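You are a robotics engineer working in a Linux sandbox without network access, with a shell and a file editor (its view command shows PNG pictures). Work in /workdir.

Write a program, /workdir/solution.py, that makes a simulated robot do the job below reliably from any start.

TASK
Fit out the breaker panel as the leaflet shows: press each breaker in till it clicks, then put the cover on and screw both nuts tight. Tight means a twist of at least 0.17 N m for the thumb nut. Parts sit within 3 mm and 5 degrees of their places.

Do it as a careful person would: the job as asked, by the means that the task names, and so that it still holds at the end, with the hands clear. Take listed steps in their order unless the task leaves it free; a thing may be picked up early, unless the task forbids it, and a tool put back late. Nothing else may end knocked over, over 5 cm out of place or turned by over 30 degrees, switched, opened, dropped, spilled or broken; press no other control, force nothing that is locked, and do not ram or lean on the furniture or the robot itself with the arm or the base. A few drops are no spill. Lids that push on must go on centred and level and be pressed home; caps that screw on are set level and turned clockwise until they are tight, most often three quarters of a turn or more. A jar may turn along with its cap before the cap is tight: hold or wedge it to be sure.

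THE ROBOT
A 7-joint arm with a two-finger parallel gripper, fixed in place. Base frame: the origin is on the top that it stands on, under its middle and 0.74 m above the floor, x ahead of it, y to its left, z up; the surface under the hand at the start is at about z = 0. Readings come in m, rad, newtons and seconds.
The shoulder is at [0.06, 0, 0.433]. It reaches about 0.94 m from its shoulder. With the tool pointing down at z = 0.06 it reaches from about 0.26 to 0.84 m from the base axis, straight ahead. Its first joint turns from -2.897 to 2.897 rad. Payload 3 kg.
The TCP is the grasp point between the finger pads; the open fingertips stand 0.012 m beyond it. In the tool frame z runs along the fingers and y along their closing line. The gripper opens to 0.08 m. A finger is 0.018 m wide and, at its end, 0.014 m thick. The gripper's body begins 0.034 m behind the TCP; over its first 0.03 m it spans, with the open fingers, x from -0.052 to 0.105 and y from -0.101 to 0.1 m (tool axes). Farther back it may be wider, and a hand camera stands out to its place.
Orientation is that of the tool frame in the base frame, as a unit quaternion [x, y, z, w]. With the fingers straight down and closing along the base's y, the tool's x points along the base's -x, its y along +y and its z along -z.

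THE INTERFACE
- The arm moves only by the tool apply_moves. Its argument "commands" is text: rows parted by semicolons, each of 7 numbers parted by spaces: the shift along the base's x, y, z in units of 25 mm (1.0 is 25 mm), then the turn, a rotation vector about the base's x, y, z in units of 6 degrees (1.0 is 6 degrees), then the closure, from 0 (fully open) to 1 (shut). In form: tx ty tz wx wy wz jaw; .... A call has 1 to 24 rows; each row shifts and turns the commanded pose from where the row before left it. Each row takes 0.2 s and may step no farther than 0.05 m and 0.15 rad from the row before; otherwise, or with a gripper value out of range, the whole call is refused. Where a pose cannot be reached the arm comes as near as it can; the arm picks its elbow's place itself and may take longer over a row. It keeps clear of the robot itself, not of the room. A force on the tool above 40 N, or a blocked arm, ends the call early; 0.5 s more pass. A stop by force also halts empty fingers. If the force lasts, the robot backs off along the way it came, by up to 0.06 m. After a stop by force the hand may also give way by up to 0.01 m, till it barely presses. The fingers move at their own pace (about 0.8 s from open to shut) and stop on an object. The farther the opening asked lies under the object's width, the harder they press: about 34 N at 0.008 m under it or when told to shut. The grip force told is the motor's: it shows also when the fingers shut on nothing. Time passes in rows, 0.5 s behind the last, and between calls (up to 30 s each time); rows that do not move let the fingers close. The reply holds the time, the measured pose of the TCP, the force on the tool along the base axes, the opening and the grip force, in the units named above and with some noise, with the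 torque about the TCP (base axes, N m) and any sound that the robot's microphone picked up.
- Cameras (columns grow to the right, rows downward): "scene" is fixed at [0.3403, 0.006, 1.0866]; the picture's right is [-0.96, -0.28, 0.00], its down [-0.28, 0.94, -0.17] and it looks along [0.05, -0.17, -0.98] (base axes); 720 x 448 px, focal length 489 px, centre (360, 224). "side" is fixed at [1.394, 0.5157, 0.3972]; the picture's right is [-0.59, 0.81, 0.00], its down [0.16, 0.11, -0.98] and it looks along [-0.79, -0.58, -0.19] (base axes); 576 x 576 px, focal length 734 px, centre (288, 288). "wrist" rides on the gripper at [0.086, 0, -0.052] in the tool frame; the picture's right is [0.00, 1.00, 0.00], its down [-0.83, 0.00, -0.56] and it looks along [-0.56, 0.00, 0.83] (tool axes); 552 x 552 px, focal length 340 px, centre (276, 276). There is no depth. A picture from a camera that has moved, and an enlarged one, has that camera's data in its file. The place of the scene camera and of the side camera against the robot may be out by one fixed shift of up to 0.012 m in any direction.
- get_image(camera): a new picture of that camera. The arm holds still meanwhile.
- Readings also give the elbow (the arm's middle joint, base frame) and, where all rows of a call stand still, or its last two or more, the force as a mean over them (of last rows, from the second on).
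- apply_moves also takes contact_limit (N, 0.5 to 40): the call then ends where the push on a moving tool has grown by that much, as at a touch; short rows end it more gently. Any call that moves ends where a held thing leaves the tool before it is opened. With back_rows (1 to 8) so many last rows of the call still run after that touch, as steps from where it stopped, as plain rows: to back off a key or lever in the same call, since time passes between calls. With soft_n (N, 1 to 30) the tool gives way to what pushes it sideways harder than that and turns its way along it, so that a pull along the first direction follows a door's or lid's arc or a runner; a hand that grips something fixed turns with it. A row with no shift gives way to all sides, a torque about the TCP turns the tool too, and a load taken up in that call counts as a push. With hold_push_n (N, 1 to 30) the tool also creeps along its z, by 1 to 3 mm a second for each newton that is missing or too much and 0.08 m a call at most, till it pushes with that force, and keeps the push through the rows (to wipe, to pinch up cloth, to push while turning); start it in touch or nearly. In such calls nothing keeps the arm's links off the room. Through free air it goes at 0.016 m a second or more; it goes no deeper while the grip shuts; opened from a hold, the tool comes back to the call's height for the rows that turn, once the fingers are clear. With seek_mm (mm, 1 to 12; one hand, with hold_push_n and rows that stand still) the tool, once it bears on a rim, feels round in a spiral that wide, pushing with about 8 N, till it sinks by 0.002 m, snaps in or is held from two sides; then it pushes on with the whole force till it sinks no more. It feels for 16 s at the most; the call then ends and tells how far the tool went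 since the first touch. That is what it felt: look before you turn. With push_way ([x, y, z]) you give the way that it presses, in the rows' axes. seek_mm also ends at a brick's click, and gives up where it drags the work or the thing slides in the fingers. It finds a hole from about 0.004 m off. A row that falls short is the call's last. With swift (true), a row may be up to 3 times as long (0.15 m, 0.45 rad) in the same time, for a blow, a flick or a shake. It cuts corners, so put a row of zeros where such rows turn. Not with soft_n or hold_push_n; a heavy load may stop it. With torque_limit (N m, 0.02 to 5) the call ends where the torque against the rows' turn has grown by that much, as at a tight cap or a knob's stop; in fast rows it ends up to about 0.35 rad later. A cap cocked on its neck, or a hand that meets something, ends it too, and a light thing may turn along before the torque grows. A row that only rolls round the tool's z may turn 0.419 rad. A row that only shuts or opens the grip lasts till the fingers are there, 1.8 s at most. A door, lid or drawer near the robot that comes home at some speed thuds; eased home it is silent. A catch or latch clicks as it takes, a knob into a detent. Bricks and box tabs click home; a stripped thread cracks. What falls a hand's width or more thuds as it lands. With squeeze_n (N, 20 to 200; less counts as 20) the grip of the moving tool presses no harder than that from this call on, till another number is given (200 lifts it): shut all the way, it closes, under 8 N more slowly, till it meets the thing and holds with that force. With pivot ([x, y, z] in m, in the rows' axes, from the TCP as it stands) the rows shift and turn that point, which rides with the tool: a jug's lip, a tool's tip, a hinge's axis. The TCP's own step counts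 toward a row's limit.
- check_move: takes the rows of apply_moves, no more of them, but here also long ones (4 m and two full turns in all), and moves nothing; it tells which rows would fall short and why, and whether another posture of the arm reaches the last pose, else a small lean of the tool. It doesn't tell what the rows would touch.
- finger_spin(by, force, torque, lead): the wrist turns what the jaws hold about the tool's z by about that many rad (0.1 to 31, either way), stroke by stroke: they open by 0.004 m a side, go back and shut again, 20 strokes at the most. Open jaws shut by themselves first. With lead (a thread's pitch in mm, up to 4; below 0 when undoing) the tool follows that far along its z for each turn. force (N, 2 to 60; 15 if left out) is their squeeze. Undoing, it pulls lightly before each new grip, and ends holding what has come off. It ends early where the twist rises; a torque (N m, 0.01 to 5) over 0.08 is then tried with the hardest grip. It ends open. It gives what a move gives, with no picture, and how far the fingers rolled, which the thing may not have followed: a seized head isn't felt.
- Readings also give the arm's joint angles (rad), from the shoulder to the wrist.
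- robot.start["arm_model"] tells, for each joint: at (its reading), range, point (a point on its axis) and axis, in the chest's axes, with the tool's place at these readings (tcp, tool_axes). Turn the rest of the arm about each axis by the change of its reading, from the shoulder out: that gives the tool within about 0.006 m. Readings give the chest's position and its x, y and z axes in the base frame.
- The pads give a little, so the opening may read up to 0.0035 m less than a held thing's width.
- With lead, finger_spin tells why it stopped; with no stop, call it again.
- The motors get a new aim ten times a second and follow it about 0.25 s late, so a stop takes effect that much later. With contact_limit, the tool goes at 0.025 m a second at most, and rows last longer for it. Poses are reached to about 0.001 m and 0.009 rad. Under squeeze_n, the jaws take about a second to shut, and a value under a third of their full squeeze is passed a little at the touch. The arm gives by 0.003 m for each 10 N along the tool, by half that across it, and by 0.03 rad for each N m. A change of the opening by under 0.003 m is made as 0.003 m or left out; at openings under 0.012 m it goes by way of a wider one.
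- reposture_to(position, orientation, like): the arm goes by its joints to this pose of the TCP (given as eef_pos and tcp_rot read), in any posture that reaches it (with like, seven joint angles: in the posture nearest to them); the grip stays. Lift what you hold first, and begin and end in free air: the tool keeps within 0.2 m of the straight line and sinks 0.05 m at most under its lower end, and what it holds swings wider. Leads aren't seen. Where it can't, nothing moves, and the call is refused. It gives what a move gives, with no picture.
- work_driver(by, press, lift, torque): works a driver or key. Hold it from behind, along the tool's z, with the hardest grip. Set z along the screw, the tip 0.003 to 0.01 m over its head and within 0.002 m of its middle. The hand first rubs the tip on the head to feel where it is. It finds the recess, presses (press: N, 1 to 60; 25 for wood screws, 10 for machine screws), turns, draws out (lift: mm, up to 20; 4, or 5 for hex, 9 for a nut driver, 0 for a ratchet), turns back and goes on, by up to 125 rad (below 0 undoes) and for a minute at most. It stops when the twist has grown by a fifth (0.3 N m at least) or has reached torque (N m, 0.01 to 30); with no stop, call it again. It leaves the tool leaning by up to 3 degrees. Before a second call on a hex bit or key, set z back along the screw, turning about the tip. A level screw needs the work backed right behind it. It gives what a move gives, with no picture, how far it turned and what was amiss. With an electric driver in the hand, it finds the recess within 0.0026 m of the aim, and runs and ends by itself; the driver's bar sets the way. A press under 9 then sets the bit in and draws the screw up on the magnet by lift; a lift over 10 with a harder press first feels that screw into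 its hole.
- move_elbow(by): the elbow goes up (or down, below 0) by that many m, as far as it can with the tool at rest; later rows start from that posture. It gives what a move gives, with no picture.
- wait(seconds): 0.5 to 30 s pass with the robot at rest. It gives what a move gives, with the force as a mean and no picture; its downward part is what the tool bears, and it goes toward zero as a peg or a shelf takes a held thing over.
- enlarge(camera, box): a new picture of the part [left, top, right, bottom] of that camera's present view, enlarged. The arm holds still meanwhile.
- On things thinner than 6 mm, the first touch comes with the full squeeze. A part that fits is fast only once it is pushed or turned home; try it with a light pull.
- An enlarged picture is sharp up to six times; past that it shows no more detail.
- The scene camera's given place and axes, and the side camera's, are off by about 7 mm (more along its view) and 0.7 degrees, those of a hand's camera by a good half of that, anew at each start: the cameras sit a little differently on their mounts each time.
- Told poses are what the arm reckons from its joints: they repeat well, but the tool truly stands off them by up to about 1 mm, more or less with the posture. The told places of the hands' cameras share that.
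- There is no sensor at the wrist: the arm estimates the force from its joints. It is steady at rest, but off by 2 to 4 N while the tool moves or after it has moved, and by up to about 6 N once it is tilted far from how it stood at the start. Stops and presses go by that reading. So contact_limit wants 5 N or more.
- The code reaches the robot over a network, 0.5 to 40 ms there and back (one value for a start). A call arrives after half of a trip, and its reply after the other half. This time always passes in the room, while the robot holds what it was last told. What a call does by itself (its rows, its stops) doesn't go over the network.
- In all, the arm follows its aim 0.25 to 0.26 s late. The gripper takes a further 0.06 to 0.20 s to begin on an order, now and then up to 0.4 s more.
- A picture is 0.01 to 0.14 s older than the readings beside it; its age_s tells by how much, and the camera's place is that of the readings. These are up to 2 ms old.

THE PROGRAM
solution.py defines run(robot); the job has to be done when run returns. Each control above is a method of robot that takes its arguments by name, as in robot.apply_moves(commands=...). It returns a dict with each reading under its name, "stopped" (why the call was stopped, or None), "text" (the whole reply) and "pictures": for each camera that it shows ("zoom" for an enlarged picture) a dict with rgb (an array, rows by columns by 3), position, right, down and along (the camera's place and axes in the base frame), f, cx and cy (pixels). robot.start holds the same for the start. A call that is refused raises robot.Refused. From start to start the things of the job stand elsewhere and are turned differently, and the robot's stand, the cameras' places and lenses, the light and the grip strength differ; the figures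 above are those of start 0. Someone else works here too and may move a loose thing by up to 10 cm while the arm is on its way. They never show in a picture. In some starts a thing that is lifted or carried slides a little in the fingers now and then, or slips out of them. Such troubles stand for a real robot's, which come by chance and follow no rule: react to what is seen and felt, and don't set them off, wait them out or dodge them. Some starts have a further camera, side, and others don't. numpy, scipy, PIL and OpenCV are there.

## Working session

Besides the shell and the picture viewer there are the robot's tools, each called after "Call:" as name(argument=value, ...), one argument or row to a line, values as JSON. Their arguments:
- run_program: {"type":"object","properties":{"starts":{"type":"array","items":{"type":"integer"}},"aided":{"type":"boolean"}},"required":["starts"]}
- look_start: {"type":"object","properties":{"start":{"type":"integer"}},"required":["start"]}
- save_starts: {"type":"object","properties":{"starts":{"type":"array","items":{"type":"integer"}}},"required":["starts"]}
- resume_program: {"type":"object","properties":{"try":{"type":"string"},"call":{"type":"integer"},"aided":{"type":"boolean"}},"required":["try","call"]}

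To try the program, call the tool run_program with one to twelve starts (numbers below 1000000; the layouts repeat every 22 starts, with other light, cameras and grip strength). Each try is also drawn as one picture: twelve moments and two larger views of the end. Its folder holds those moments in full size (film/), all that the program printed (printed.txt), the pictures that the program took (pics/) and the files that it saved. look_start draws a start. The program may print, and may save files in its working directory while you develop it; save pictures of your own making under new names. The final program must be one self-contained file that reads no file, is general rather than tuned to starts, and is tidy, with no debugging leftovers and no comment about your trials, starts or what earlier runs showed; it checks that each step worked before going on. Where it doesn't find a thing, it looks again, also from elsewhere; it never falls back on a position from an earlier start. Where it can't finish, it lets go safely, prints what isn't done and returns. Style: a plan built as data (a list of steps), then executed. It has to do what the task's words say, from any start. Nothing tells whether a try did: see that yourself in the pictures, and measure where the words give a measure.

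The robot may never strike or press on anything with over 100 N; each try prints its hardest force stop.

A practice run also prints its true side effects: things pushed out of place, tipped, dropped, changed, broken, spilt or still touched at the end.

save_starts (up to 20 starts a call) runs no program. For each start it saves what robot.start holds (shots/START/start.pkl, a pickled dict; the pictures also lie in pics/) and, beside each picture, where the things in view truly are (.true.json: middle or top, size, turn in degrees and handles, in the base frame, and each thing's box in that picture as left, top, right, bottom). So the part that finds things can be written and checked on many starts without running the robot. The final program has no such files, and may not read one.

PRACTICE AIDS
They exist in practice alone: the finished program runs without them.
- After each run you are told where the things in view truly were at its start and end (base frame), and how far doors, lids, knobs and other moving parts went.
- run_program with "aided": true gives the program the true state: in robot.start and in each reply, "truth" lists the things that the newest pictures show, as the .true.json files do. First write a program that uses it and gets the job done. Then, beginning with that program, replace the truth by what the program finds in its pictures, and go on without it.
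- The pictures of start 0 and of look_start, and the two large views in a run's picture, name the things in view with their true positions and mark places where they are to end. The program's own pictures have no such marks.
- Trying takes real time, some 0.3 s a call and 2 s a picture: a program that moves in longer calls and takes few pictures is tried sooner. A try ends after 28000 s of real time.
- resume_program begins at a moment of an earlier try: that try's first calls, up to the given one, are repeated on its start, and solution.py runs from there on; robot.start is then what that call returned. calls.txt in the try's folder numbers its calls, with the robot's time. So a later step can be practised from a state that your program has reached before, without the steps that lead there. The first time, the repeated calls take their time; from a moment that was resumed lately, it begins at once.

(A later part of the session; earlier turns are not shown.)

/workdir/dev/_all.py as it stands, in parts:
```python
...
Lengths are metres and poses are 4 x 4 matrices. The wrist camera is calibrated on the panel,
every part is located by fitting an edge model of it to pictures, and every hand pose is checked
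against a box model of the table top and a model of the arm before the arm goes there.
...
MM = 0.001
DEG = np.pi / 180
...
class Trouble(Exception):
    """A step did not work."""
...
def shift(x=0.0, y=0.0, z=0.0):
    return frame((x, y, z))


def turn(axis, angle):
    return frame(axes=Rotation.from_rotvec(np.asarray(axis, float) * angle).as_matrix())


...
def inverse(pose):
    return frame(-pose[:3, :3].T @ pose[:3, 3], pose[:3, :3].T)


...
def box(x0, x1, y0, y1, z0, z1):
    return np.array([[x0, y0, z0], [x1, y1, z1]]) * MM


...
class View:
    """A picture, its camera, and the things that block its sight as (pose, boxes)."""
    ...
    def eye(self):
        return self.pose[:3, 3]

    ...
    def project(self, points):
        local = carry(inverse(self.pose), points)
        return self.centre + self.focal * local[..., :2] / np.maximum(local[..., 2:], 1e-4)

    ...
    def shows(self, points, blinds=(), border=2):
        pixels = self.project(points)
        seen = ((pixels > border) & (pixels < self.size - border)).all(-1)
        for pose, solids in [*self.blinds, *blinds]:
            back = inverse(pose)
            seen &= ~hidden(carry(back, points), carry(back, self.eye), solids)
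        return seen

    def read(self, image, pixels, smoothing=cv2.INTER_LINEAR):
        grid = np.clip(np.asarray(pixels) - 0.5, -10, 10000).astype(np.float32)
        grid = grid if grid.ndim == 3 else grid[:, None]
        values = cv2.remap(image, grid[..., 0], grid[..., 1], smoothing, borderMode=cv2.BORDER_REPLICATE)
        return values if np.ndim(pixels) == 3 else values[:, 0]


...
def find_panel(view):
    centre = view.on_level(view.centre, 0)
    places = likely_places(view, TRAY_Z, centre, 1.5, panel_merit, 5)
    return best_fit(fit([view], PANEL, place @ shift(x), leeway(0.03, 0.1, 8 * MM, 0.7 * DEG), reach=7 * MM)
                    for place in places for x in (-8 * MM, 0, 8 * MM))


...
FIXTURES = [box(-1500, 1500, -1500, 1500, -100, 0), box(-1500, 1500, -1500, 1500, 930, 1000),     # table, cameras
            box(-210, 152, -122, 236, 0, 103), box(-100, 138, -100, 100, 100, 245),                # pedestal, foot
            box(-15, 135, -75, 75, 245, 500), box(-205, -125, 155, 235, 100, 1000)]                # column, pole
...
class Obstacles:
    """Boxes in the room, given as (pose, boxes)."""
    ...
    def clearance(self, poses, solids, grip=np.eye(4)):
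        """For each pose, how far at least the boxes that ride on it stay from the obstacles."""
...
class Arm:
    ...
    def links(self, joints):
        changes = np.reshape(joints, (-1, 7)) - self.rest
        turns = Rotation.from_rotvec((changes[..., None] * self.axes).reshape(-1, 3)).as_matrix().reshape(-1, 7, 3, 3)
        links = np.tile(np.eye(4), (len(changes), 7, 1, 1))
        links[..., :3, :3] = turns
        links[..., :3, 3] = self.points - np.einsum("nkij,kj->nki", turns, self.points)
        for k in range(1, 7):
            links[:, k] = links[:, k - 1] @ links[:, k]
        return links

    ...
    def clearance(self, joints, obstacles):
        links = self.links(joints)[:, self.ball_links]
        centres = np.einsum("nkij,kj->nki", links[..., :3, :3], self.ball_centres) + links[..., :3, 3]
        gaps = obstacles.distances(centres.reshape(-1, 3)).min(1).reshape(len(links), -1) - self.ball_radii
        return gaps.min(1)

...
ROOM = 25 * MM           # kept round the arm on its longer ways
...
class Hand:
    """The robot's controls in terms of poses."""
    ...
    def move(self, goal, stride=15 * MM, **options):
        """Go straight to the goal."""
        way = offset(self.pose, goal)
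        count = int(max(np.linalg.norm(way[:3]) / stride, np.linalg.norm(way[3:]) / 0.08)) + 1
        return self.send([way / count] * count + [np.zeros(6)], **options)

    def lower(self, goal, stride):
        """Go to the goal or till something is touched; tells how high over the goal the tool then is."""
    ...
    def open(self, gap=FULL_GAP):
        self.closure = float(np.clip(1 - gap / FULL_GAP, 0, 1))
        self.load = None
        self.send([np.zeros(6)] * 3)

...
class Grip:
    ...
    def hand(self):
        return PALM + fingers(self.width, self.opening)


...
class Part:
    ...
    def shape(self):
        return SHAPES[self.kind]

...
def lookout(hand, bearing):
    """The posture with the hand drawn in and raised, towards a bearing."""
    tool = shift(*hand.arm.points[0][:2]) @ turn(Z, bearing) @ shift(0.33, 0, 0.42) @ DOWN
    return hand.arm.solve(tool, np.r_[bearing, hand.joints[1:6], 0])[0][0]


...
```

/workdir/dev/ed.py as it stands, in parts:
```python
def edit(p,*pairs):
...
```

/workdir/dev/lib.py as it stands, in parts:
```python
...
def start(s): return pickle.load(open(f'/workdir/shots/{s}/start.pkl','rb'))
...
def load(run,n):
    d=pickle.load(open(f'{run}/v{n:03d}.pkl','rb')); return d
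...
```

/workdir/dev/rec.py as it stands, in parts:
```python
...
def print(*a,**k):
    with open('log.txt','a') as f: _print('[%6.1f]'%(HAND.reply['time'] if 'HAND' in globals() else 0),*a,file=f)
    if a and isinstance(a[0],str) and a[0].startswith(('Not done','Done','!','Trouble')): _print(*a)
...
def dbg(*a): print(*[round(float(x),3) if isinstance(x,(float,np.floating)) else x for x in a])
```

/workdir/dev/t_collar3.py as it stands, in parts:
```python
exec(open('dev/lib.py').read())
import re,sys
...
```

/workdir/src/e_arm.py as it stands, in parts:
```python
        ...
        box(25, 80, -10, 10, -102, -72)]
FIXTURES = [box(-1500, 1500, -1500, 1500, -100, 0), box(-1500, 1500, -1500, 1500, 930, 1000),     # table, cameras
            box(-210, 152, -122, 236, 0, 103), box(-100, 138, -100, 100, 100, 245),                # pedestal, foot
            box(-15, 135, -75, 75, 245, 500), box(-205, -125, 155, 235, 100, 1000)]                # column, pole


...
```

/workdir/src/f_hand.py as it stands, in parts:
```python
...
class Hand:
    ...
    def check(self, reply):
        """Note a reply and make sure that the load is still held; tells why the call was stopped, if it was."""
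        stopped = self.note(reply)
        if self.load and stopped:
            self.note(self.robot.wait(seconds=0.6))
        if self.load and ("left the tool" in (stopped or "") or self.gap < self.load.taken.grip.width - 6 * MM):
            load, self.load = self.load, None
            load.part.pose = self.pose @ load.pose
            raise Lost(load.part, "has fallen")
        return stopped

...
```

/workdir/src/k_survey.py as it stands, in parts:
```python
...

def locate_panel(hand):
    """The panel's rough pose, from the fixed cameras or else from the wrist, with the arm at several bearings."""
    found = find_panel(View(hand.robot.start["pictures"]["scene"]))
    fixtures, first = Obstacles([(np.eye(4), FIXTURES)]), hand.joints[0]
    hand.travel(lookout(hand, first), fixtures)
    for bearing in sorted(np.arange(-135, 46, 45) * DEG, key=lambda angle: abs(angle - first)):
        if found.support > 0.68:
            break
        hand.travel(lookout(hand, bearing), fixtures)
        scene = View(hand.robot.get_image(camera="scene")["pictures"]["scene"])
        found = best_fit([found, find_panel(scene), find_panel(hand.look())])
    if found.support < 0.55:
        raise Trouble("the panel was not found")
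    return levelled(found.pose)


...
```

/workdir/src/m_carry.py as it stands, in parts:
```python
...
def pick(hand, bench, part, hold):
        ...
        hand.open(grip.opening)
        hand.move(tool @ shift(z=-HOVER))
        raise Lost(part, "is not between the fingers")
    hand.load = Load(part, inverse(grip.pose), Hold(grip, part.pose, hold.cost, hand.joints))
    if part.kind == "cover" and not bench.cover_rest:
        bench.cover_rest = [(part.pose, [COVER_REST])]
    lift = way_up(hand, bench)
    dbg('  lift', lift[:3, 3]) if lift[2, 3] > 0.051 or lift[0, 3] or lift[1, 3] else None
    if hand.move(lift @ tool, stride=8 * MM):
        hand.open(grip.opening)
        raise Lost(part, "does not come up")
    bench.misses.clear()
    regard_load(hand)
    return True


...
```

```bash
cd /workdir && cat > dev/t_53.py <<'EOF'
exec(open('dev/lib.py').read())
class R: pass
ims=[]
for s in [53]+list(range(1000,1040)):
    r=R(); r.start=start(s); h=Hand(r)
    fx=Obstacles([(np.eye(4),FIXTURES)]); g=lookout(h,h.joints[0])
    c=h.clearance(np.linspace(h.joints,g,12),fx)
    if c.min()<.04 or abs(h.joints[2])>.3 or s==53: print(s,s%22,h.joints.round(2),h.pose[:3,3],c.min().round(3))
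r.start=start(53); h=Hand(r)
links=h.arm.links(h.joints)[:,h.arm.ball_links]
print(np.c_[(np.einsum("nkij,kj->nki", links[..., :3, :3], h.arm.ball_centres) + links[..., :3, 3])[0],h.arm.ball_radii])
for s in [53]+list(range(1000,1040)):
  st=start(s)
  for cam in ('scene','side'):
    if cam not in st['pictures']: continue
    p=st['pictures'][cam]; v=View(p)
    pts=np.array([(-.165,.195,z) for z in np.arange(.1,1.01,.1)])
    if v.shows(pts).sum()>=(6 if cam=='side' else 5) and len(ims)<8:
        im=p['rgb'][...,::-1].copy(); im=np.clip((im/255.)**.6*255,0,255).astype(np.uint8)
        for q in v.project(pts): cv2.circle(im,(int(q[0]),int(q[1])),2,(0,0,255),-1)
        c=v.project(pts[v.shows(pts)]).mean(0); x0=int(np.clip(c[0]-170,0,im.shape[1]-340)); y0=int(np.clip(c[1]-220,0,im.shape[0]-440))
        im=im[y0:y0+440,x0:x0+340].copy(); cv2.putText(im,f'{s} {cam}',(4,16),0,.6,(0,255,255),1); ims.append(im)
while len(ims)<8: ims.append(ims[0]*0)
cv2.imwrite('v/a.png',np.vstack([np.hstack(ims[:4]),np.hstack(ims[4:])]))
EOF
python3 dev/t_53.py
```

```text
53 9 [ 0.94 -0.9   1.07  2.72  0.85  1.15  1.34] [-0.088  0.324  0.345] -0.058
1000 10 [-0.51 -0.   -0.02  2.38  0.    0.76 -0.52] [ 0.488 -0.248  0.321] 0.03
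1003 13 [-1.1  -0.13 -0.    2.44  0.    0.83 -1.11] [ 0.269 -0.417  0.353] 0.026
1004 14 [-1.11 -0.03 -0.02  2.31  0.    0.86 -1.13] [ 0.275 -0.458  0.355] 0.026
1005 15 [-0.43 -0.04 -0.01  2.51  0.    0.68 -0.44] [ 0.478 -0.197  0.298] 0.027
1006 16 [ 0.44 -0.21 -0.75  2.61 -0.22  0.7  -0.13] [ 0.47  -0.121  0.305] 0.04
1012 0 [-0.81 -0.28 -0.01  2.71 -0.01  0.71 -0.82] [ 0.328 -0.289  0.316] 0.035
1014 2 [-0.6  -0.18  0.    2.63  0.    0.69 -0.6 ] [ 0.408 -0.239  0.307] 0.036
1019 7 [-1.17 -0.27  0.    2.62  0.    0.79 -1.17] [ 0.222 -0.38   0.341] 0.028
1023 11 [ 1.67  0.03 -0.    2.22  0.    0.89  1.66] [0.008 0.528 0.362] 0.033
1024 12 [ 1.75 -0.37  0.19  2.68  0.09  0.83  1.86] [-0.079  0.365  0.351] -0.037
1026 14 [-1.16 -0.24 -0.    2.6   0.    0.78 -1.17] [ 0.226 -0.388  0.339] 0.028
1027 15 [ 0.2  -0.19 -0.37  2.64 -0.11  0.68 -0.08] [ 0.473 -0.064  0.303] 0.04
1028 16 [ 0.25 -0.3  -0.76  2.56 -0.28  0.82 -0.29] [ 0.439 -0.207  0.342] 0.04
1030 18 [ 0.03 -0.3  -0.3   2.68 -0.13  0.76 -0.17] [ 0.445 -0.103  0.329] 0.04
1034 0 [-1.34  0.12 -0.04  2.22  0.    0.8  -1.38] [ 0.166 -0.529  0.323] 0.039
1036 2 [-0.9  -0.08 -0.02  2.56 -0.    0.66 -0.92] [ 0.331 -0.354  0.293] 0.03
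1037 3 [-0.52 -0.07 -0.    2.46  0.    0.76 -0.52] [ 0.468 -0.235  0.324] 0.031
[[-0.095 -0.131  0.694  0.07 ]
 [-0.165 -0.146  0.625  0.07 ]
 [-0.181 -0.082  0.699  0.065]
 [-0.167 -0.019  0.671  0.065]
 [-0.152  0.043  0.642  0.065]
 [-0.206  0.121  0.614  0.058]
 [-0.192  0.183  0.585  0.058]
 [-0.176  0.254  0.552  0.058]
 [-0.107  0.239  0.552  0.06 ]
 [-0.098  0.282  0.552  0.058]
 [-0.088  0.325  0.592  0.052]
 [-0.088  0.324  0.522  0.052]]
```

View /workdir/v/a.png

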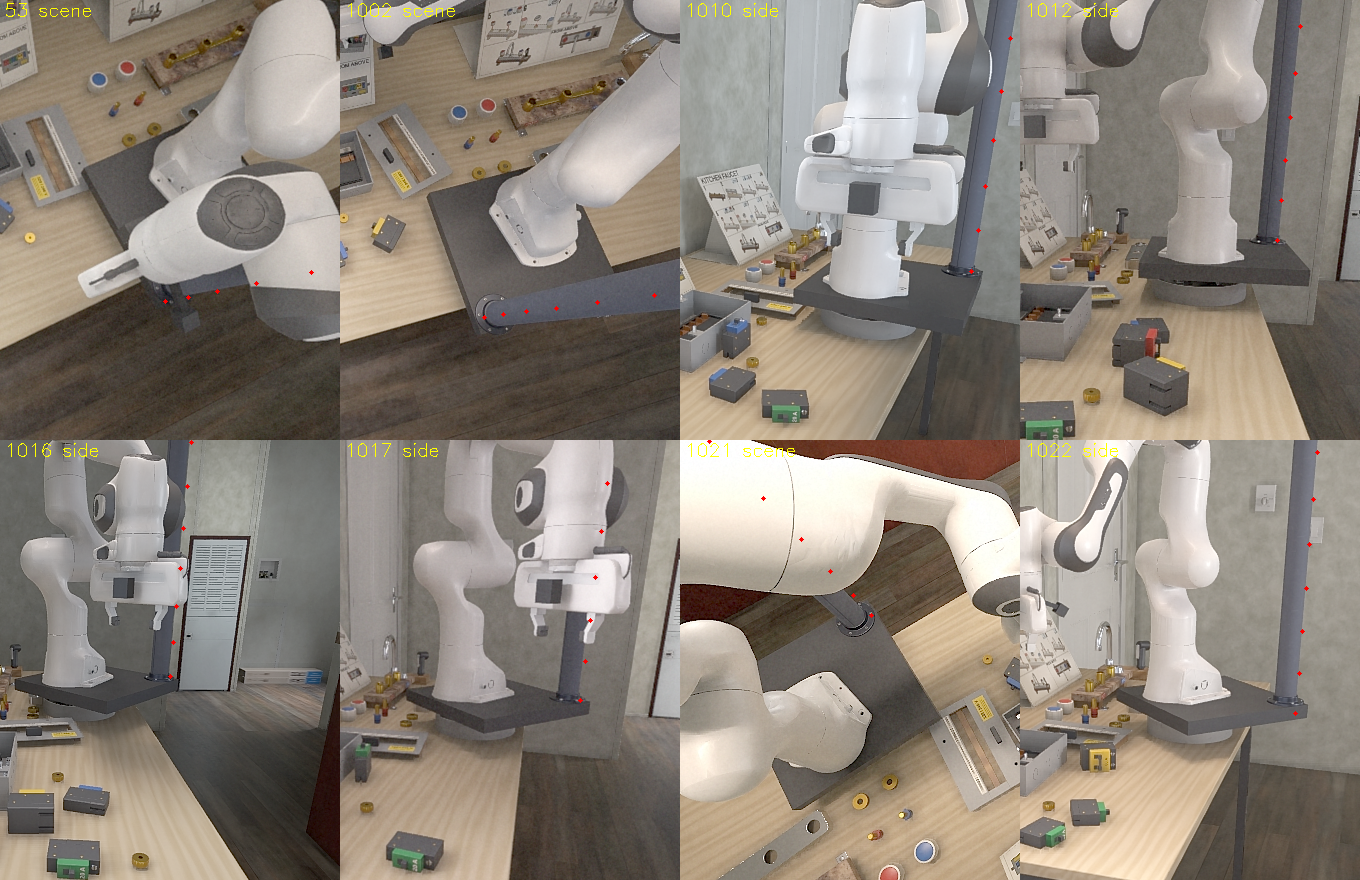

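Call:
save_starts(
  starts=[2011,2033,2055,2077,2099,2121,2143,2012,2034,2056,2078,2100,2122,2013,2035,2057,2079,2101,2014,2036],
)

```text
shots/2011: start.pkl, pics/000_scene.true.json, pics/000_wrist.true.json, pics/000_side.true.json
shots/2033: start.pkl, pics/000_scene.true.json, pics/000_wrist.true.json, pics/000_side.true.json
shots/2055: start.pkl, pics/000_scene.true.json, pics/000_wrist.true.json, pics/000_side.true.json
shots/2077: start.pkl, pics/000_scene.true.json, pics/000_wrist.true.json, pics/000_side.true.json
shots/2099: start.pkl, pics/000_scene.true.json, pics/000_wrist.true.json, pics/000_side.true.json
shots/2121: start.pkl, pics/000_scene.true.json, pics/000_wrist.true.json, pics/000_side.true.json
shots/2143: start.pkl, pics/000_scene.true.json, pics/000_wrist.true.json, pics/000_side.true.json
shots/2012: start.pkl, pics/000_scene.true.json, pics/000_wrist.true.json, pics/000_side.true.json
shots/2034: start.pkl, pics/000_scene.true.json, pics/000_wrist.true.json, pics/000_side.true.json
shots/2056: start.pkl, pics/000_scene.true.json, pics/000_wrist.true.json, pics/000_side.true.json
shots/2078: start.pkl, pics/000_scene.true.json, pics/000_wrist.true.json, pics/000_side.true.json
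shots/2100: start.pkl, pics/000_scene.true.json, pics/000_wrist.true.json, pics/000_side.true.json
shots/2122: start.pkl, pics/000_scene.true.json, pics/000_wrist.true.json, pics/000_side.true.json
shots/2013: start.pkl, pics/000_scene.true.json, pics/000_wrist.true.json, pics/000_side.true.json
shots/2035: start.pkl, pics/000_scene.true.json, pics/000_wrist.true.json, pics/000_side.true.json
shots/2057: start.pkl, pics/000_scene.true.json, pics/000_wrist.true.json, pics/000_side.true.json
shots/2079: start.pkl, pics/000_scene.true.json, pics/000_wrist.true.json, pics/000_side.true.json
shots/2101: start.pkl, pics/000_scene.true.json, pics/000_wrist.true.json, pics/000_side.true.json
shots/2014: start.pkl, pics/000_scene.true.json, pics/000_wrist.true.json, pics/000_side.true.json
shots/2036: start.pkl, pics/000_scene.true.json, pics/000_wrist.true.json, pics/000_side.true.json
```

Call:
save_starts(
  starts=[2058,2080,2102,2124,2146,2168,2123,2145,2167,2144,2166,2165,2002,2024,2046,2004,2026,2016,2038,2017],
)

```text
shots/2058: start.pkl, pics/000_scene.true.json, pics/000_wrist.true.json, pics/000_side.true.json
shots/2080: start.pkl, pics/000_scene.true.json, pics/000_wrist.true.json, pics/000_side.true.json
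shots/2102: start.pkl, pics/000_scene.true.json, pics/000_wrist.true.json, pics/000_side.true.json
shots/2124: start.pkl, pics/000_scene.true.json, pics/000_wrist.true.json, pics/000_side.true.json
shots/2146: start.pkl, pics/000_scene.true.json, pics/000_wrist.true.json, pics/000_side.true.json
shots/2168: start.pkl, pics/000_scene.true.json, pics/000_wrist.true.json, pics/000_side.true.json
shots/2123: start.pkl, pics/000_scene.true.json, pics/000_wrist.true.json, pics/000_side.true.json
shots/2145: start.pkl, pics/000_scene.true.json, pics/000_wrist.true.json, pics/000_side.true.json
shots/2167: start.pkl, pics/000_scene.true.json, pics/000_wrist.true.json, pics/000_side.true.json
shots/2144: start.pkl, pics/000_scene.true.json, pics/000_wrist.true.json, pics/000_side.true.json
shots/2166: start.pkl, pics/000_scene.true.json, pics/000_wrist.true.json, pics/000_side.true.json
shots/2165: start.pkl, pics/000_scene.true.json, pics/000_wrist.true.json, pics/000_side.true.json
shots/2002: start.pkl, pics/000_scene.true.json, pics/000_wrist.true.json, pics/000_side.true.json
shots/2024: start.pkl, pics/000_scene.true.json, pics/000_wrist.true.json, pics/000_side.true.json
shots/2046: start.pkl, pics/000_scene.true.json, pics/000_wrist.true.json, pics/000_side.true.json
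shots/2004: start.pkl, pics/000_scene.true.json, pics/000_wrist.true.json, pics/000_side.true.json
shots/2026: start.pkl, pics/000_scene.true.json, pics/000_wrist.true.json, pics/000_side.true.json
shots/2016: start.pkl, pics/000_scene.true.json, pics/000_wrist.true.json, pics/000_side.true.json
shots/2038: start.pkl, pics/000_scene.true.json, pics/000_wrist.true.json, pics/000_side.true.json
shots/2017: start.pkl, pics/000_scene.true.json, pics/000_wrist.true.json, pics/000_side.true.json
```

```bash
cd /workdir && cat > dev/t_53.py <<'EOF'
exec(open('dev/lib.py').read())
class R: pass
S=sorted(int(x) for x in os.listdir('shots'))
for s in S:
    r=R(); r.start=start(s); h=Hand(r)
    fx=Obstacles([(np.eye(4),FIXTURES)]); g=lookout(h,h.joints[0])
    c=h.clearance(np.linspace(h.joints,g,12),fx)
    f=find_panel(View(r.start['pictures']['scene'])) if s>21 else None
    if c.min()<.02 or abs(h.joints[2])>.5 or abs(h.joints[0])>1.5 or f and f.support<.68: print(s,s%22,h.joints.round(2),h.pose[:3,3],c[[0,-1]].round(3),c.min().round(3),f and (round(f.support,2),f.pose[:2,3]),flush=True)
EOF
timeout 560 python3 dev/t_53.py
```

```text
53 9 [ 0.94 -0.9   1.07  2.72  0.85  1.15  1.34] [-0.088  0.324  0.345] [-0.058  0.04 ] -0.058 (np.float32(0.83), array([0.317, 0.44 ]))
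1006 16 [ 0.44 -0.21 -0.75  2.61 -0.22  0.7  -0.13] [ 0.47  -0.121  0.305] [0.04 0.04] 0.04 (np.float32(0.55), array([ 0.508, -0.237]))
1014 2 [-0.6  -0.18  0.    2.63  0.    0.69 -0.6 ] [ 0.408 -0.239  0.307] [0.04  0.036] 0.036 (np.float32(0.42), array([ 0.77 , -0.391]))
1023 11 [ 1.67  0.03 -0.    2.22  0.    0.89  1.66] [0.008 0.528 0.362] [0.04  0.033] 0.033 (np.float32(0.85), array([0.297, 0.255]))
1024 12 [ 1.75 -0.37  0.19  2.68  0.09  0.83  1.86] [-0.079  0.365  0.351] [-0.037  0.014] -0.037 (np.float32(0.95), array([0.291, 0.453]))
1028 16 [ 0.25 -0.3  -0.76  2.56 -0.28  0.82 -0.29] [ 0.439 -0.207  0.342] [0.04 0.04] 0.04 (np.float32(0.86), array([ 0.504, -0.259]))
1036 2 [-0.9  -0.08 -0.02  2.56 -0.    0.66 -0.92] [ 0.331 -0.354  0.293] [0.04 0.03] 0.03 (np.float32(0.68), array([ 0.291, -0.253]))
1037 3 [-0.52 -0.07 -0.    2.46  0.    0.76 -0.52] [ 0.468 -0.235  0.324] [0.04  0.031] 0.031 (np.float32(0.39), array([ 0.787, -0.447]))
2004 2 [ 0.14 -0.37 -0.81  2.5  -0.33  0.93 -0.42] [ 0.4   -0.274  0.373] [0.04 0.04] 0.04 (np.float32(0.77), array([ 0.298, -0.261]))
2011 9 [ 2.25  0.22 -0.23  2.17  0.08  0.75  1.97] [-0.184  0.502  0.293] [-0.012 -0.053] -0.058 (np.float32(0.93), array([0.309, 0.457]))
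2013 11 [1.6  0.03 0.01 2.46 0.   0.65 1.61] [0.04  0.478 0.284] [0.04 0.04] 0.04 (np.float32(0.96), array([0.295, 0.25 ]))
2014 12 [1.39 0.01 0.   2.22 0.   0.92 1.4 ] [0.152 0.52  0.372] [0.04 0.04] 0.04 (np.float32(0.56), array([0.284, 0.449]))
2016 14 [-0.66 -0.12 -0.04  2.58 -0.01  0.68 -0.69] [ 0.397 -0.279  0.303] [0.04 0.04] 0.04 (np.float32(0.6), array([ 0.378, -0.288]))
2017 15 [ 0.19 -0.36 -0.7   2.51 -0.29  0.93 -0.3 ] [ 0.434 -0.216  0.378] [0.04 0.04] 0.04 (np.float32(0.85), array([ 0.358, -0.288]))
2024 0 [ 0.23 -0.3  -0.73  2.55 -0.27  0.83 -0.3 ] [ 0.438 -0.208  0.347] [0.04 0.04] 0.04 (np.float32(0.87), array([ 0.33 , -0.285]))
2036 12 [ 1.61  0.09 -0.01  2.28  0.    0.77  1.59] [0.049 0.524 0.316] [0.04 0.04] 0.04 (np.float32(0.91), array([0.315, 0.454]))
2046 0 [ 0.08 -0.35 -0.63  2.59 -0.27  0.86 -0.34] [ 0.415 -0.216  0.355] [0.04 0.04] 0.04 (np.float32(0.46), array([ 0.142, -0.739]))
2055 9 [ 1.11 -0.38  0.52  2.64  0.24  0.84  1.43] [0.042 0.4   0.35 ] [0.012 0.04 ] 0.012 (np.float32(0.81), array([0.281, 0.449]))
2057 11 [ 1.1  -0.33  0.52  2.66  0.23  0.78  1.43] [0.046 0.402 0.332] [0.018 0.04 ] 0.018 (np.float32(0.96), array([0.267, 0.24 ]))
2077 9 [ 1.07 -0.13  0.55  2.42  0.09  0.84  1.55] [0.037 0.475 0.353] [0.039 0.04 ] 0.039 (np.float32(0.97), array([0.285, 0.459]))
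2078 10 [ 0.36 -0.25 -0.77  2.59 -0.26  0.75 -0.2 ] [ 0.457 -0.164  0.322] [0.04 0.04] 0.04 (np.float32(0.84), array([0.532, 0.112]))
2102 12 [ 2.21  0.1  -0.3   2.42  0.05  0.63  1.87] [-0.102  0.466  0.271] [-0.016 -0.055] -0.058 (np.float32(0.82), array([0.277, 0.468]))
2121 9 [ 1.95  0.04 -0.03  2.19  0.    0.91  1.92] [-0.125  0.505  0.368] [-0.005 -0.028] -0.04 (np.float32(0.79), array([0.304, 0.44 ]))
2124 12 [1.22 0.02 0.   2.35 0.   0.76 1.23] [0.232 0.473 0.321] [0.04 0.04] 0.04 (np.float32(0.62), array([0.289, 0.455]))
2143 9 [ 1.58  0.1  -0.01  2.28  0.    0.76  1.57] [0.061 0.527 0.311] [0.04 0.04] 0.04 (np.float32(0.84), array([0.292, 0.458]))
2145 11 [ 1.05 -0.16  0.04  2.4   0.01  0.9   1.09] [0.278 0.419 0.376] [0.04 0.04] 0.04 (np.float32(0.64), array([0.275, 0.25 ]))
2165 9 [ 1.14 -0.18  0.07  2.45  0.01  0.87  1.2 ] [0.223 0.431 0.366] [0.04 0.04] 0.04 (np.float32(0.66), array([0.311, 0.449]))
2168 12 [ 1.09 -0.42  0.66  2.7   0.34  0.81  1.46] [0.003 0.384 0.334] [-0.022  0.04 ] -0.022 (np.float32(0.83), array([0.279, 0.452]))
```

```bash
cd /workdir && cat > /tmp/ed1.py <<'EOF'
exec(open('dev/ed.py').read())
edit('e_arm.py',
("""FIXTURES = [box(-1500, 1500, -1500, 1500, -100, 0), box(-1500, 1500, -1500, 1500, 930, 1000),     # table, cameras
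""","""POLE = box(-205, -125, 155, 235, 100, 1000)
FIXTURES = [box(-1500, 1500, -1500, 1500, -100, 0), box(-1500, 1500, -1500, 1500, 930, 1000),     # table, cameras
"""),
("""            box(-15, 135, -75, 75, 245, 500), box(-205, -125, 155, 235, 100, 1000)]                # column, pole
""","""            box(-15, 135, -75, 75, 245, 500), POLE]                                                # column, pole
"""))
edit('k_survey.py',
('''def locate_panel(hand):''','''def leave_pole(hand):
    """Swing the arm towards its front until it is clear of the pole on its stand."""
    pole, axis = Obstacles([(np.eye(4), [POLE])]), shift(*hand.arm.points[0])
    for _ in range(15):
        if hand.clearance(hand.joints, pole)[0] > ROOM:
            return
        dbg('swing', hand.joints, hand.clearance(hand.joints, pole))
        if hand.move(axis @ turn(Z, -8 * DEG) @ inverse(axis) @ hand.pose, contact_limit=15):
            break
    raise Trouble("the arm does not get clear of the pole")


def locate_panel(hand):'''),
("""    fixtures, first = Obstacles([(np.eye(4), FIXTURES)]), hand.joints[0]
""","""    leave_pole(hand)
    fixtures, first = Obstacles([(np.eye(4), FIXTURES)]), min(hand.joints[0], 80 * DEG)
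"""))
edit('m_carry.py',
("""    if hand.move(lift @ tool, stride=8 * MM):
        hand.open(grip.opening)
""","""    if hand.move(lift @ tool, stride=8 * MM):
        hand.lower(tool, 3 * MM)
        hand.open(grip.opening)
"""))
EOF
python3 /tmp/ed1.py; grep -n " 24[0-6]\.[0-9] s" runs/044_start44/calls.txt; cat > solution.py <<'EOF'
def run(robot):
    r=robot.start; print(r['eef_pos'],r['tcp_rot'],r['finger_gap'],r['joint angles'])
    r=robot.apply_moves(commands='; '.join(['0.0035 0.0005 0.29 0 0 0 1']*7+['0 0 0 0 0 0 1'])); print(r['text'])
    r=robot.get_image(camera='wrist'); print([(t['name'],t['centre']) for t in r.get('truth',[]) if isinstance(t,dict)][:12])
    robot.get_image(camera='side') if 'side' in robot.start.get('pictures',{}) else robot.get_image(camera='scene')
EOF
```

```text
161:161 241.3 s apply_moves
162:162 243.1 s apply_moves
163:163 244.4 s apply_moves
164:164 245.5 s wait
165:165 246.8 s apply_moves
```

```bash
cd /workdir && cat > solution.py <<'EOF'
def run(robot):
    r=robot.start; print(r['text'][:900])
    r=robot.get_image(camera='wrist'); print([(t['name'],t['centre']) for t in r.get('truth',[]) if 'blue' in t['name']])
    robot.get_image(camera='scene')
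    r=robot.wait(seconds=0.6); print(r['eef_pos'],r['finger_gap'],r['ft_force'])
EOF
```

```text
(no output)
```

Call:
resume_program(
  try="044_start44",
  call=163,
  aided=true,
)

```text
start 44: the program ran to its end; ended at 246 s after 3 calls; force stops 1, the hardest at 40 N; side effects: none; picture: runs/050_start44/film.png
truly, at the start (base frame, m): panel cover middle [0.116, -0.302, 0.03], turned 111.0 degrees; red double breaker middle [0.435, -0.098, 0.025], turned 114.0 degrees; green breaker middle [0.465, -0.404, 0.037], turned -79.0 degrees; blue breaker middle [0.68, -0.471, 0.012], turned 77.0 degrees; green breaker middle [0.687, -0.188, 0.012], turned 42.0 degrees; yellow double breaker middle [0.567, -0.052, 0.025], turned 170.0 degrees; blue breaker middle [0.32, -0.094, 0.012], turned -50.0 degrees; thumb nut middle [0.583, -0.321, 0.007], turned 131.0 degrees; thumb nut middle [0.593, -0.146, 0.007], turned 66.0 degrees; panel leaflet middle [0.382, -0.565, 0.133], turned 179.0 degrees; cover rest middle [0.116, -0.302, 0.009], turned -159.0 degrees
truly, at the end (base frame, m): panel cover middle [0.116, -0.302, 0.03], turned 111.0 degrees; red double breaker middle [0.426, -0.295, 0.051], turned 180.0 degrees; green breaker middle [0.388, -0.295, 0.051], turned 180.0 degrees; blue breaker middle [0.68, -0.471, 0.012], turned 77.0 degrees; green breaker middle [0.687, -0.188, 0.012], turned 42.0 degrees; yellow double breaker middle [0.567, -0.052, 0.025], turned 170.0 degrees; blue breaker middle [0.394, -0.07, 0.012], turned -14.0 degrees; thumb nut middle [0.583, -0.321, 0.007], turned 131.0 degrees; thumb nut middle [0.593, -0.146, 0.007], turned 66.0 degrees
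time: 244.4
eef_pos: [0.4171, -0.0886, 0.0375]
tcp_rot: [0.908, -0.33, -0.243, -0.087]
ft_force: [-0.6, 0.2, 1.1]
moment: [0.06, -0.11, 0.01]
finger_gap: 0.0384
gripper_force: 0.0
joint angles: [-0.297, 0.663, 0.005, 2.354, 0.33, 0.637, -3.053]
elbow: [0.308, -0.0751, 0.6312]
joints allow a turn about the tool's z of: [5.585, -1.571]
chest position: [-0.0001, 0.0, 0.4332]
chest axes: [[1.0, 0.0, 0.0], [0.0, 1.0, 0.0], [0.0, 0.0, 1.0]]
stops so far: 1, the hardest at 40 N
stopped in row 4: the force on the tool passed its limit at 40 N (the readings are from after the stop); the commanded pose is now the measured one
[('blue breaker', [0.68, -0.471, 0.012]), ('blue breaker', [0.394, -0.07, 0.012])]
[0.4172, -0.0886, 0.0374] 0.0384 [-0.5, 0.2, 1.1]
```

```bash
cd /workdir && cat > /tmp/ed1.py <<'EOF'
exec(open('dev/ed.py').read())
edit('f_hand.py',
("""        if self.load and ("left the tool" in (stopped or "") or self.gap < self.load.taken.grip.width - 6 * MM):
""","""        slack = "left the tool" in (stopped or "") or self.reply["gripper_force"] < 1
        if self.load and (slack or self.gap < self.load.taken.grip.width - 6 * MM):
"""))
EOF
python3 /tmp/ed1.py; cat > dev/e15.py <<'EOF'
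PLAN=PLAN[:1]
ATTEMPTS=3
EOF
python3 dev/build.py dev/e15.py
```

```text
(no output)
```

Call:
run_program(
  starts=[53,1024,2011,2102,2168,1014],
  aided=true,
)

```text
start 53: the program ran to its end; ended at 47 s after 48 calls; force stops 0; side effects: none; picture: runs/051_start53/film.png
truly, at the start (base frame, m): panel cover middle [0.238, 0.244, 0.03], turned 175.0 degrees; red double breaker middle [0.442, 0.666, 0.025], turned 135.0 degrees; green breaker middle [0.401, 0.51, 0.037], turned 156.0 degrees; blue breaker middle [0.151, 0.422, 0.012], turned -38.0 degrees; green breaker middle [0.149, 0.761, 0.012], turned 102.0 degrees; yellow double breaker middle [0.087, 0.536, 0.025], turned -42.0 degrees; blue breaker middle [0.245, 0.643, 0.012], turned 67.0 degrees; thumb nut middle [0.332, 0.654, 0.007], turned 48.0 degrees; thumb nut middle [0.065, 0.381, 0.007], turned 109.0 degrees
truly, at the end (base frame, m): panel cover middle [0.238, 0.244, 0.03], turned 175.0 degrees; red double breaker middle [0.442, 0.666, 0.025], turned 135.0 degrees; green breaker middle [0.401, 0.51, 0.037], turned 156.0 degrees; blue breaker middle [0.151, 0.422, 0.012], turned -38.0 degrees; green breaker middle [0.149, 0.761, 0.012], turned 102.0 degrees; yellow double breaker middle [0.087, 0.536, 0.025], turned -42.0 degrees; blue breaker middle [0.245, 0.643, 0.012], turned 67.0 degrees; thumb nut middle [0.332, 0.654, 0.007], turned 48.0 degrees; thumb nut middle [0.065, 0.381, 0.007], turned 109.0 degrees; cover rest middle [0.238, 0.244, 0.009], turned -95.0 degrees
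Trouble with finding the panel and the parts: the arm does not get clear of the pole.
Trouble with finding the panel and the parts: the arm does not get clear of the pole.
Trouble with finding the panel and the parts: the arm does not get clear of the pole.
Not done: finding the panel and the parts.

start 1024: the program ran to its end; ended at 70 s after 41 calls; force stops 0; side effects: none; picture: runs/051_start1024/film.png
truly, at the start (base frame, m): panel cover middle [0.305, 0.212, 0.03], turned -166.0 degrees; red double breaker middle [0.4, 0.744, 0.025], turned -129.0 degrees; green breaker middle [0.381, 0.624, 0.012], turned -82.0 degrees; blue breaker middle [0.173, 0.591, 0.012], turned 163.0 degrees; green breaker middle [0.046, 0.621, 0.012], turned 124.0 degrees; yellow double breaker middle [0.096, 0.333, 0.025], turned 72.0 degrees; blue breaker middle [0.079, 0.472, 0.012], turned -56.0 degrees; thumb nut middle [0.256, 0.658, 0.007], turned -104.0 degrees; thumb nut middle [0.163, 0.423, 0.007], turned 173.0 degrees
truly, at the end (base frame, m): panel cover middle [0.305, 0.212, 0.03], turned -166.0 degrees; red double breaker middle [0.4, 0.744, 0.025], turned -129.0 degrees; green breaker middle [0.381, 0.624, 0.012], turned -82.0 degrees; blue breaker middle [0.173, 0.591, 0.012], turned 163.0 degrees; green breaker middle [0.046, 0.621, 0.012], turned 124.0 degrees; yellow double breaker middle [0.096, 0.333, 0.025], turned 72.0 degrees; blue breaker middle [0.079, 0.472, 0.012], turned -56.0 degrees; thumb nut middle [0.256, 0.658, 0.007], turned -104.0 degrees; thumb nut middle [0.163, 0.423, 0.007], turned 173.0 degrees; panel leaflet middle [0.566, 0.451, 0.133], turned -91.0 degrees; ridge cap middle [0.45, 0.924, 0.013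], turned 0.0 degrees; chimney roof middle [0.45, 0.994, 0.018], turned 0.0 degrees
Done: the panel is fitted out.

start 2011: the program ran to its end; ended at 71 s after 42 calls; force stops 0; side effects: none; picture: runs/051_start2011/film.png
truly, at the start (base frame, m): panel cover middle [0.238, 0.244, 0.03], turned 175.0 degrees; red double breaker middle [0.442, 0.666, 0.025], turned 135.0 degrees; green breaker middle [0.401, 0.51, 0.037], turned 156.0 degrees; blue breaker middle [0.151, 0.422, 0.012], turned -38.0 degrees; green breaker middle [0.149, 0.761, 0.012], turned 102.0 degrees; yellow double breaker middle [0.088, 0.536, 0.025], turned -42.0 degrees; blue breaker middle [0.246, 0.643, 0.012], turned 67.0 degrees; thumb nut middle [0.333, 0.654, 0.007], turned 48.0 degrees; thumb nut middle [0.065, 0.381, 0.007], turned 109.0 degrees
truly, at the end (base frame, m): panel cover middle [0.238, 0.244, 0.03], turned 175.0 degrees; red double breaker middle [0.442, 0.666, 0.025], turned 135.0 degrees; green breaker middle [0.401, 0.51, 0.037], turned 156.0 degrees; blue breaker middle [0.151, 0.422, 0.012], turned -38.0 degrees; green breaker middle [0.149, 0.761, 0.012], turned 102.0 degrees; yellow double breaker middle [0.088, 0.536, 0.025], turned -42.0 degrees; blue breaker middle [0.246, 0.643, 0.012], turned 67.0 degrees; thumb nut middle [0.333, 0.654, 0.007], turned 48.0 degrees; thumb nut middle [0.065, 0.381, 0.007], turned 109.0 degrees; ridge cap middle [0.45, 0.924, 0.013], turned 0.0 degrees; panel leaflet middle [0.552, 0.372, 0.133], turned -87.0 degrees; chimney roof middle [0.45, 0.994, 0.018], turned 0.0 degrees
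Done: the panel is fitted out.

start 2102: the program ran to its end; ended at 69 s after 42 calls; force stops 0; side effects: none; picture: runs/051_start2102/film.png
truly, at the start (base frame, m): panel cover middle [0.305, 0.212, 0.03], turned -166.0 degrees; red double breaker middle [0.4, 0.744, 0.025], turned -129.0 degrees; green breaker middle [0.381, 0.624, 0.012], turned -82.0 degrees; blue breaker middle [0.173, 0.591, 0.012], turned 163.0 degrees; green breaker middle [0.046, 0.621, 0.012], turned 124.0 degrees; yellow double breaker middle [0.096, 0.333, 0.025], turned 72.0 degrees; blue breaker middle [0.079, 0.472, 0.012], turned -56.0 degrees; thumb nut middle [0.256, 0.658, 0.007], turned -104.0 degrees; thumb nut middle [0.163, 0.423, 0.007], turned 173.0 degrees
truly, at the end (base frame, m): panel cover middle [0.305, 0.212, 0.03], turned -166.0 degrees; red double breaker middle [0.4, 0.744, 0.025], turned -129.0 degrees; green breaker middle [0.381, 0.624, 0.012], turned -82.0 degrees; blue breaker middle [0.173, 0.591, 0.012], turned 163.0 degrees; green breaker middle [0.046, 0.621, 0.012], turned 124.0 degrees; yellow double breaker middle [0.096, 0.333, 0.025], turned 72.0 degrees; blue breaker middle [0.079, 0.472, 0.012], turned -56.0 degrees; thumb nut middle [0.256, 0.658, 0.007], turned -104.0 degrees; thumb nut middle [0.163, 0.423, 0.007], turned 173.0 degrees; panel leaflet middle [0.566, 0.451, 0.133], turned -91.0 degrees; ridge cap middle [0.45, 0.924, 0.013], turned 0.0 degrees; chimney roof middle [0.45, 0.994, 0.018], turned 0.0 degrees
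Done: the panel is fitted out.

start 2168: the program ran to its end; ended at 69 s after 42 calls; force stops 0; side effects: none; picture: runs/051_start2168/film.png
truly, at the start (base frame, m): panel cover middle [0.305, 0.212, 0.03], turned -166.0 degrees; red double breaker middle [0.4, 0.744, 0.025], turned -129.0 degrees; green breaker middle [0.381, 0.624, 0.012], turned -82.0 degrees; blue breaker middle [0.173, 0.591, 0.012], turned 163.0 degrees; green breaker middle [0.046, 0.621, 0.012], turned 124.0 degrees; yellow double breaker middle [0.096, 0.333, 0.025], turned 72.0 degrees; blue breaker middle [0.079, 0.472, 0.012], turned -56.0 degrees; thumb nut middle [0.256, 0.658, 0.007], turned -104.0 degrees; thumb nut middle [0.163, 0.423, 0.007], turned 173.0 degrees
truly, at the end (base frame, m): panel cover middle [0.305, 0.212, 0.03], turned -166.0 degrees; red double breaker middle [0.4, 0.744, 0.025], turned -129.0 degrees; green breaker middle [0.381, 0.624, 0.012], turned -82.0 degrees; blue breaker middle [0.173, 0.591, 0.012], turned 163.0 degrees; green breaker middle [0.046, 0.621, 0.012], turned 124.0 degrees; yellow double breaker middle [0.096, 0.333, 0.025], turned 72.0 degrees; blue breaker middle [0.079, 0.472, 0.012], turned -56.0 degrees; thumb nut middle [0.256, 0.658, 0.007], turned -104.0 degrees; thumb nut middle [0.163, 0.423, 0.007], turned 173.0 degrees; panel leaflet middle [0.566, 0.451, 0.133], turned -91.0 degrees; ridge cap middle [0.45, 0.924, 0.013], turned 0.0 degrees; chimney roof middle [0.45, 0.994, 0.018], turned 0.0 degrees; yard sign middle [0.615, 0.924, 0.018], turned -78.0 degrees
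Done: the panel is fitted out.

start 1014: the program ran to its end; ended at 83 s after 53 calls; force stops 0; side effects: none; picture: runs/051_start1014/film.png
truly, at the start (base frame, m): panel cover middle [0.037, -0.271, 0.03], turned 94.0 degrees; red double breaker middle [0.614, -0.152, 0.025], turned 23.0 degrees; green breaker middle [0.534, -0.036, 0.012], turned 59.0 degrees; blue breaker middle [0.645, -0.053, 0.012], turned -165.0 degrees; green breaker middle [0.617, -0.392, 0.012], turned -137.0 degrees; yellow double breaker middle [0.508, -0.333, 0.025], turned -121.0 degrees; blue breaker middle [0.361, 0.029, 0.012], turned -62.0 degrees; thumb nut middle [0.551, -0.227, 0.007], turned 175.0 degrees; thumb nut middle [0.453, -0.196, 0.007], turned 45.0 degrees; panel leaflet middle [0.32, -0.514, 0.133], turned 180.0 degrees
truly, at the end (base frame, m): panel cover middle [0.037, -0.271, 0.03], turned 94.0 degrees; red double breaker middle [0.614, -0.152, 0.025], turned 23.0 degrees; green breaker middle [0.534, -0.036, 0.012], turned 59.0 degrees; blue breaker middle [0.645, -0.053, 0.012], turned -165.0 degrees; green breaker middle [0.617, -0.392, 0.012], turned -137.0 degrees; yellow double breaker middle [0.508, -0.333, 0.025], turned -121.0 degrees; blue breaker middle [0.361, 0.029, 0.012], turned -62.0 degrees; thumb nut middle [0.551, -0.227, 0.007], turned 175.0 degrees; thumb nut middle [0.453, -0.196, 0.007], turned 45.0 degrees; ridge cap middle [0.774, -0.4, 0.013], turned -90.0 degrees
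Done: the panel is fitted out.
```

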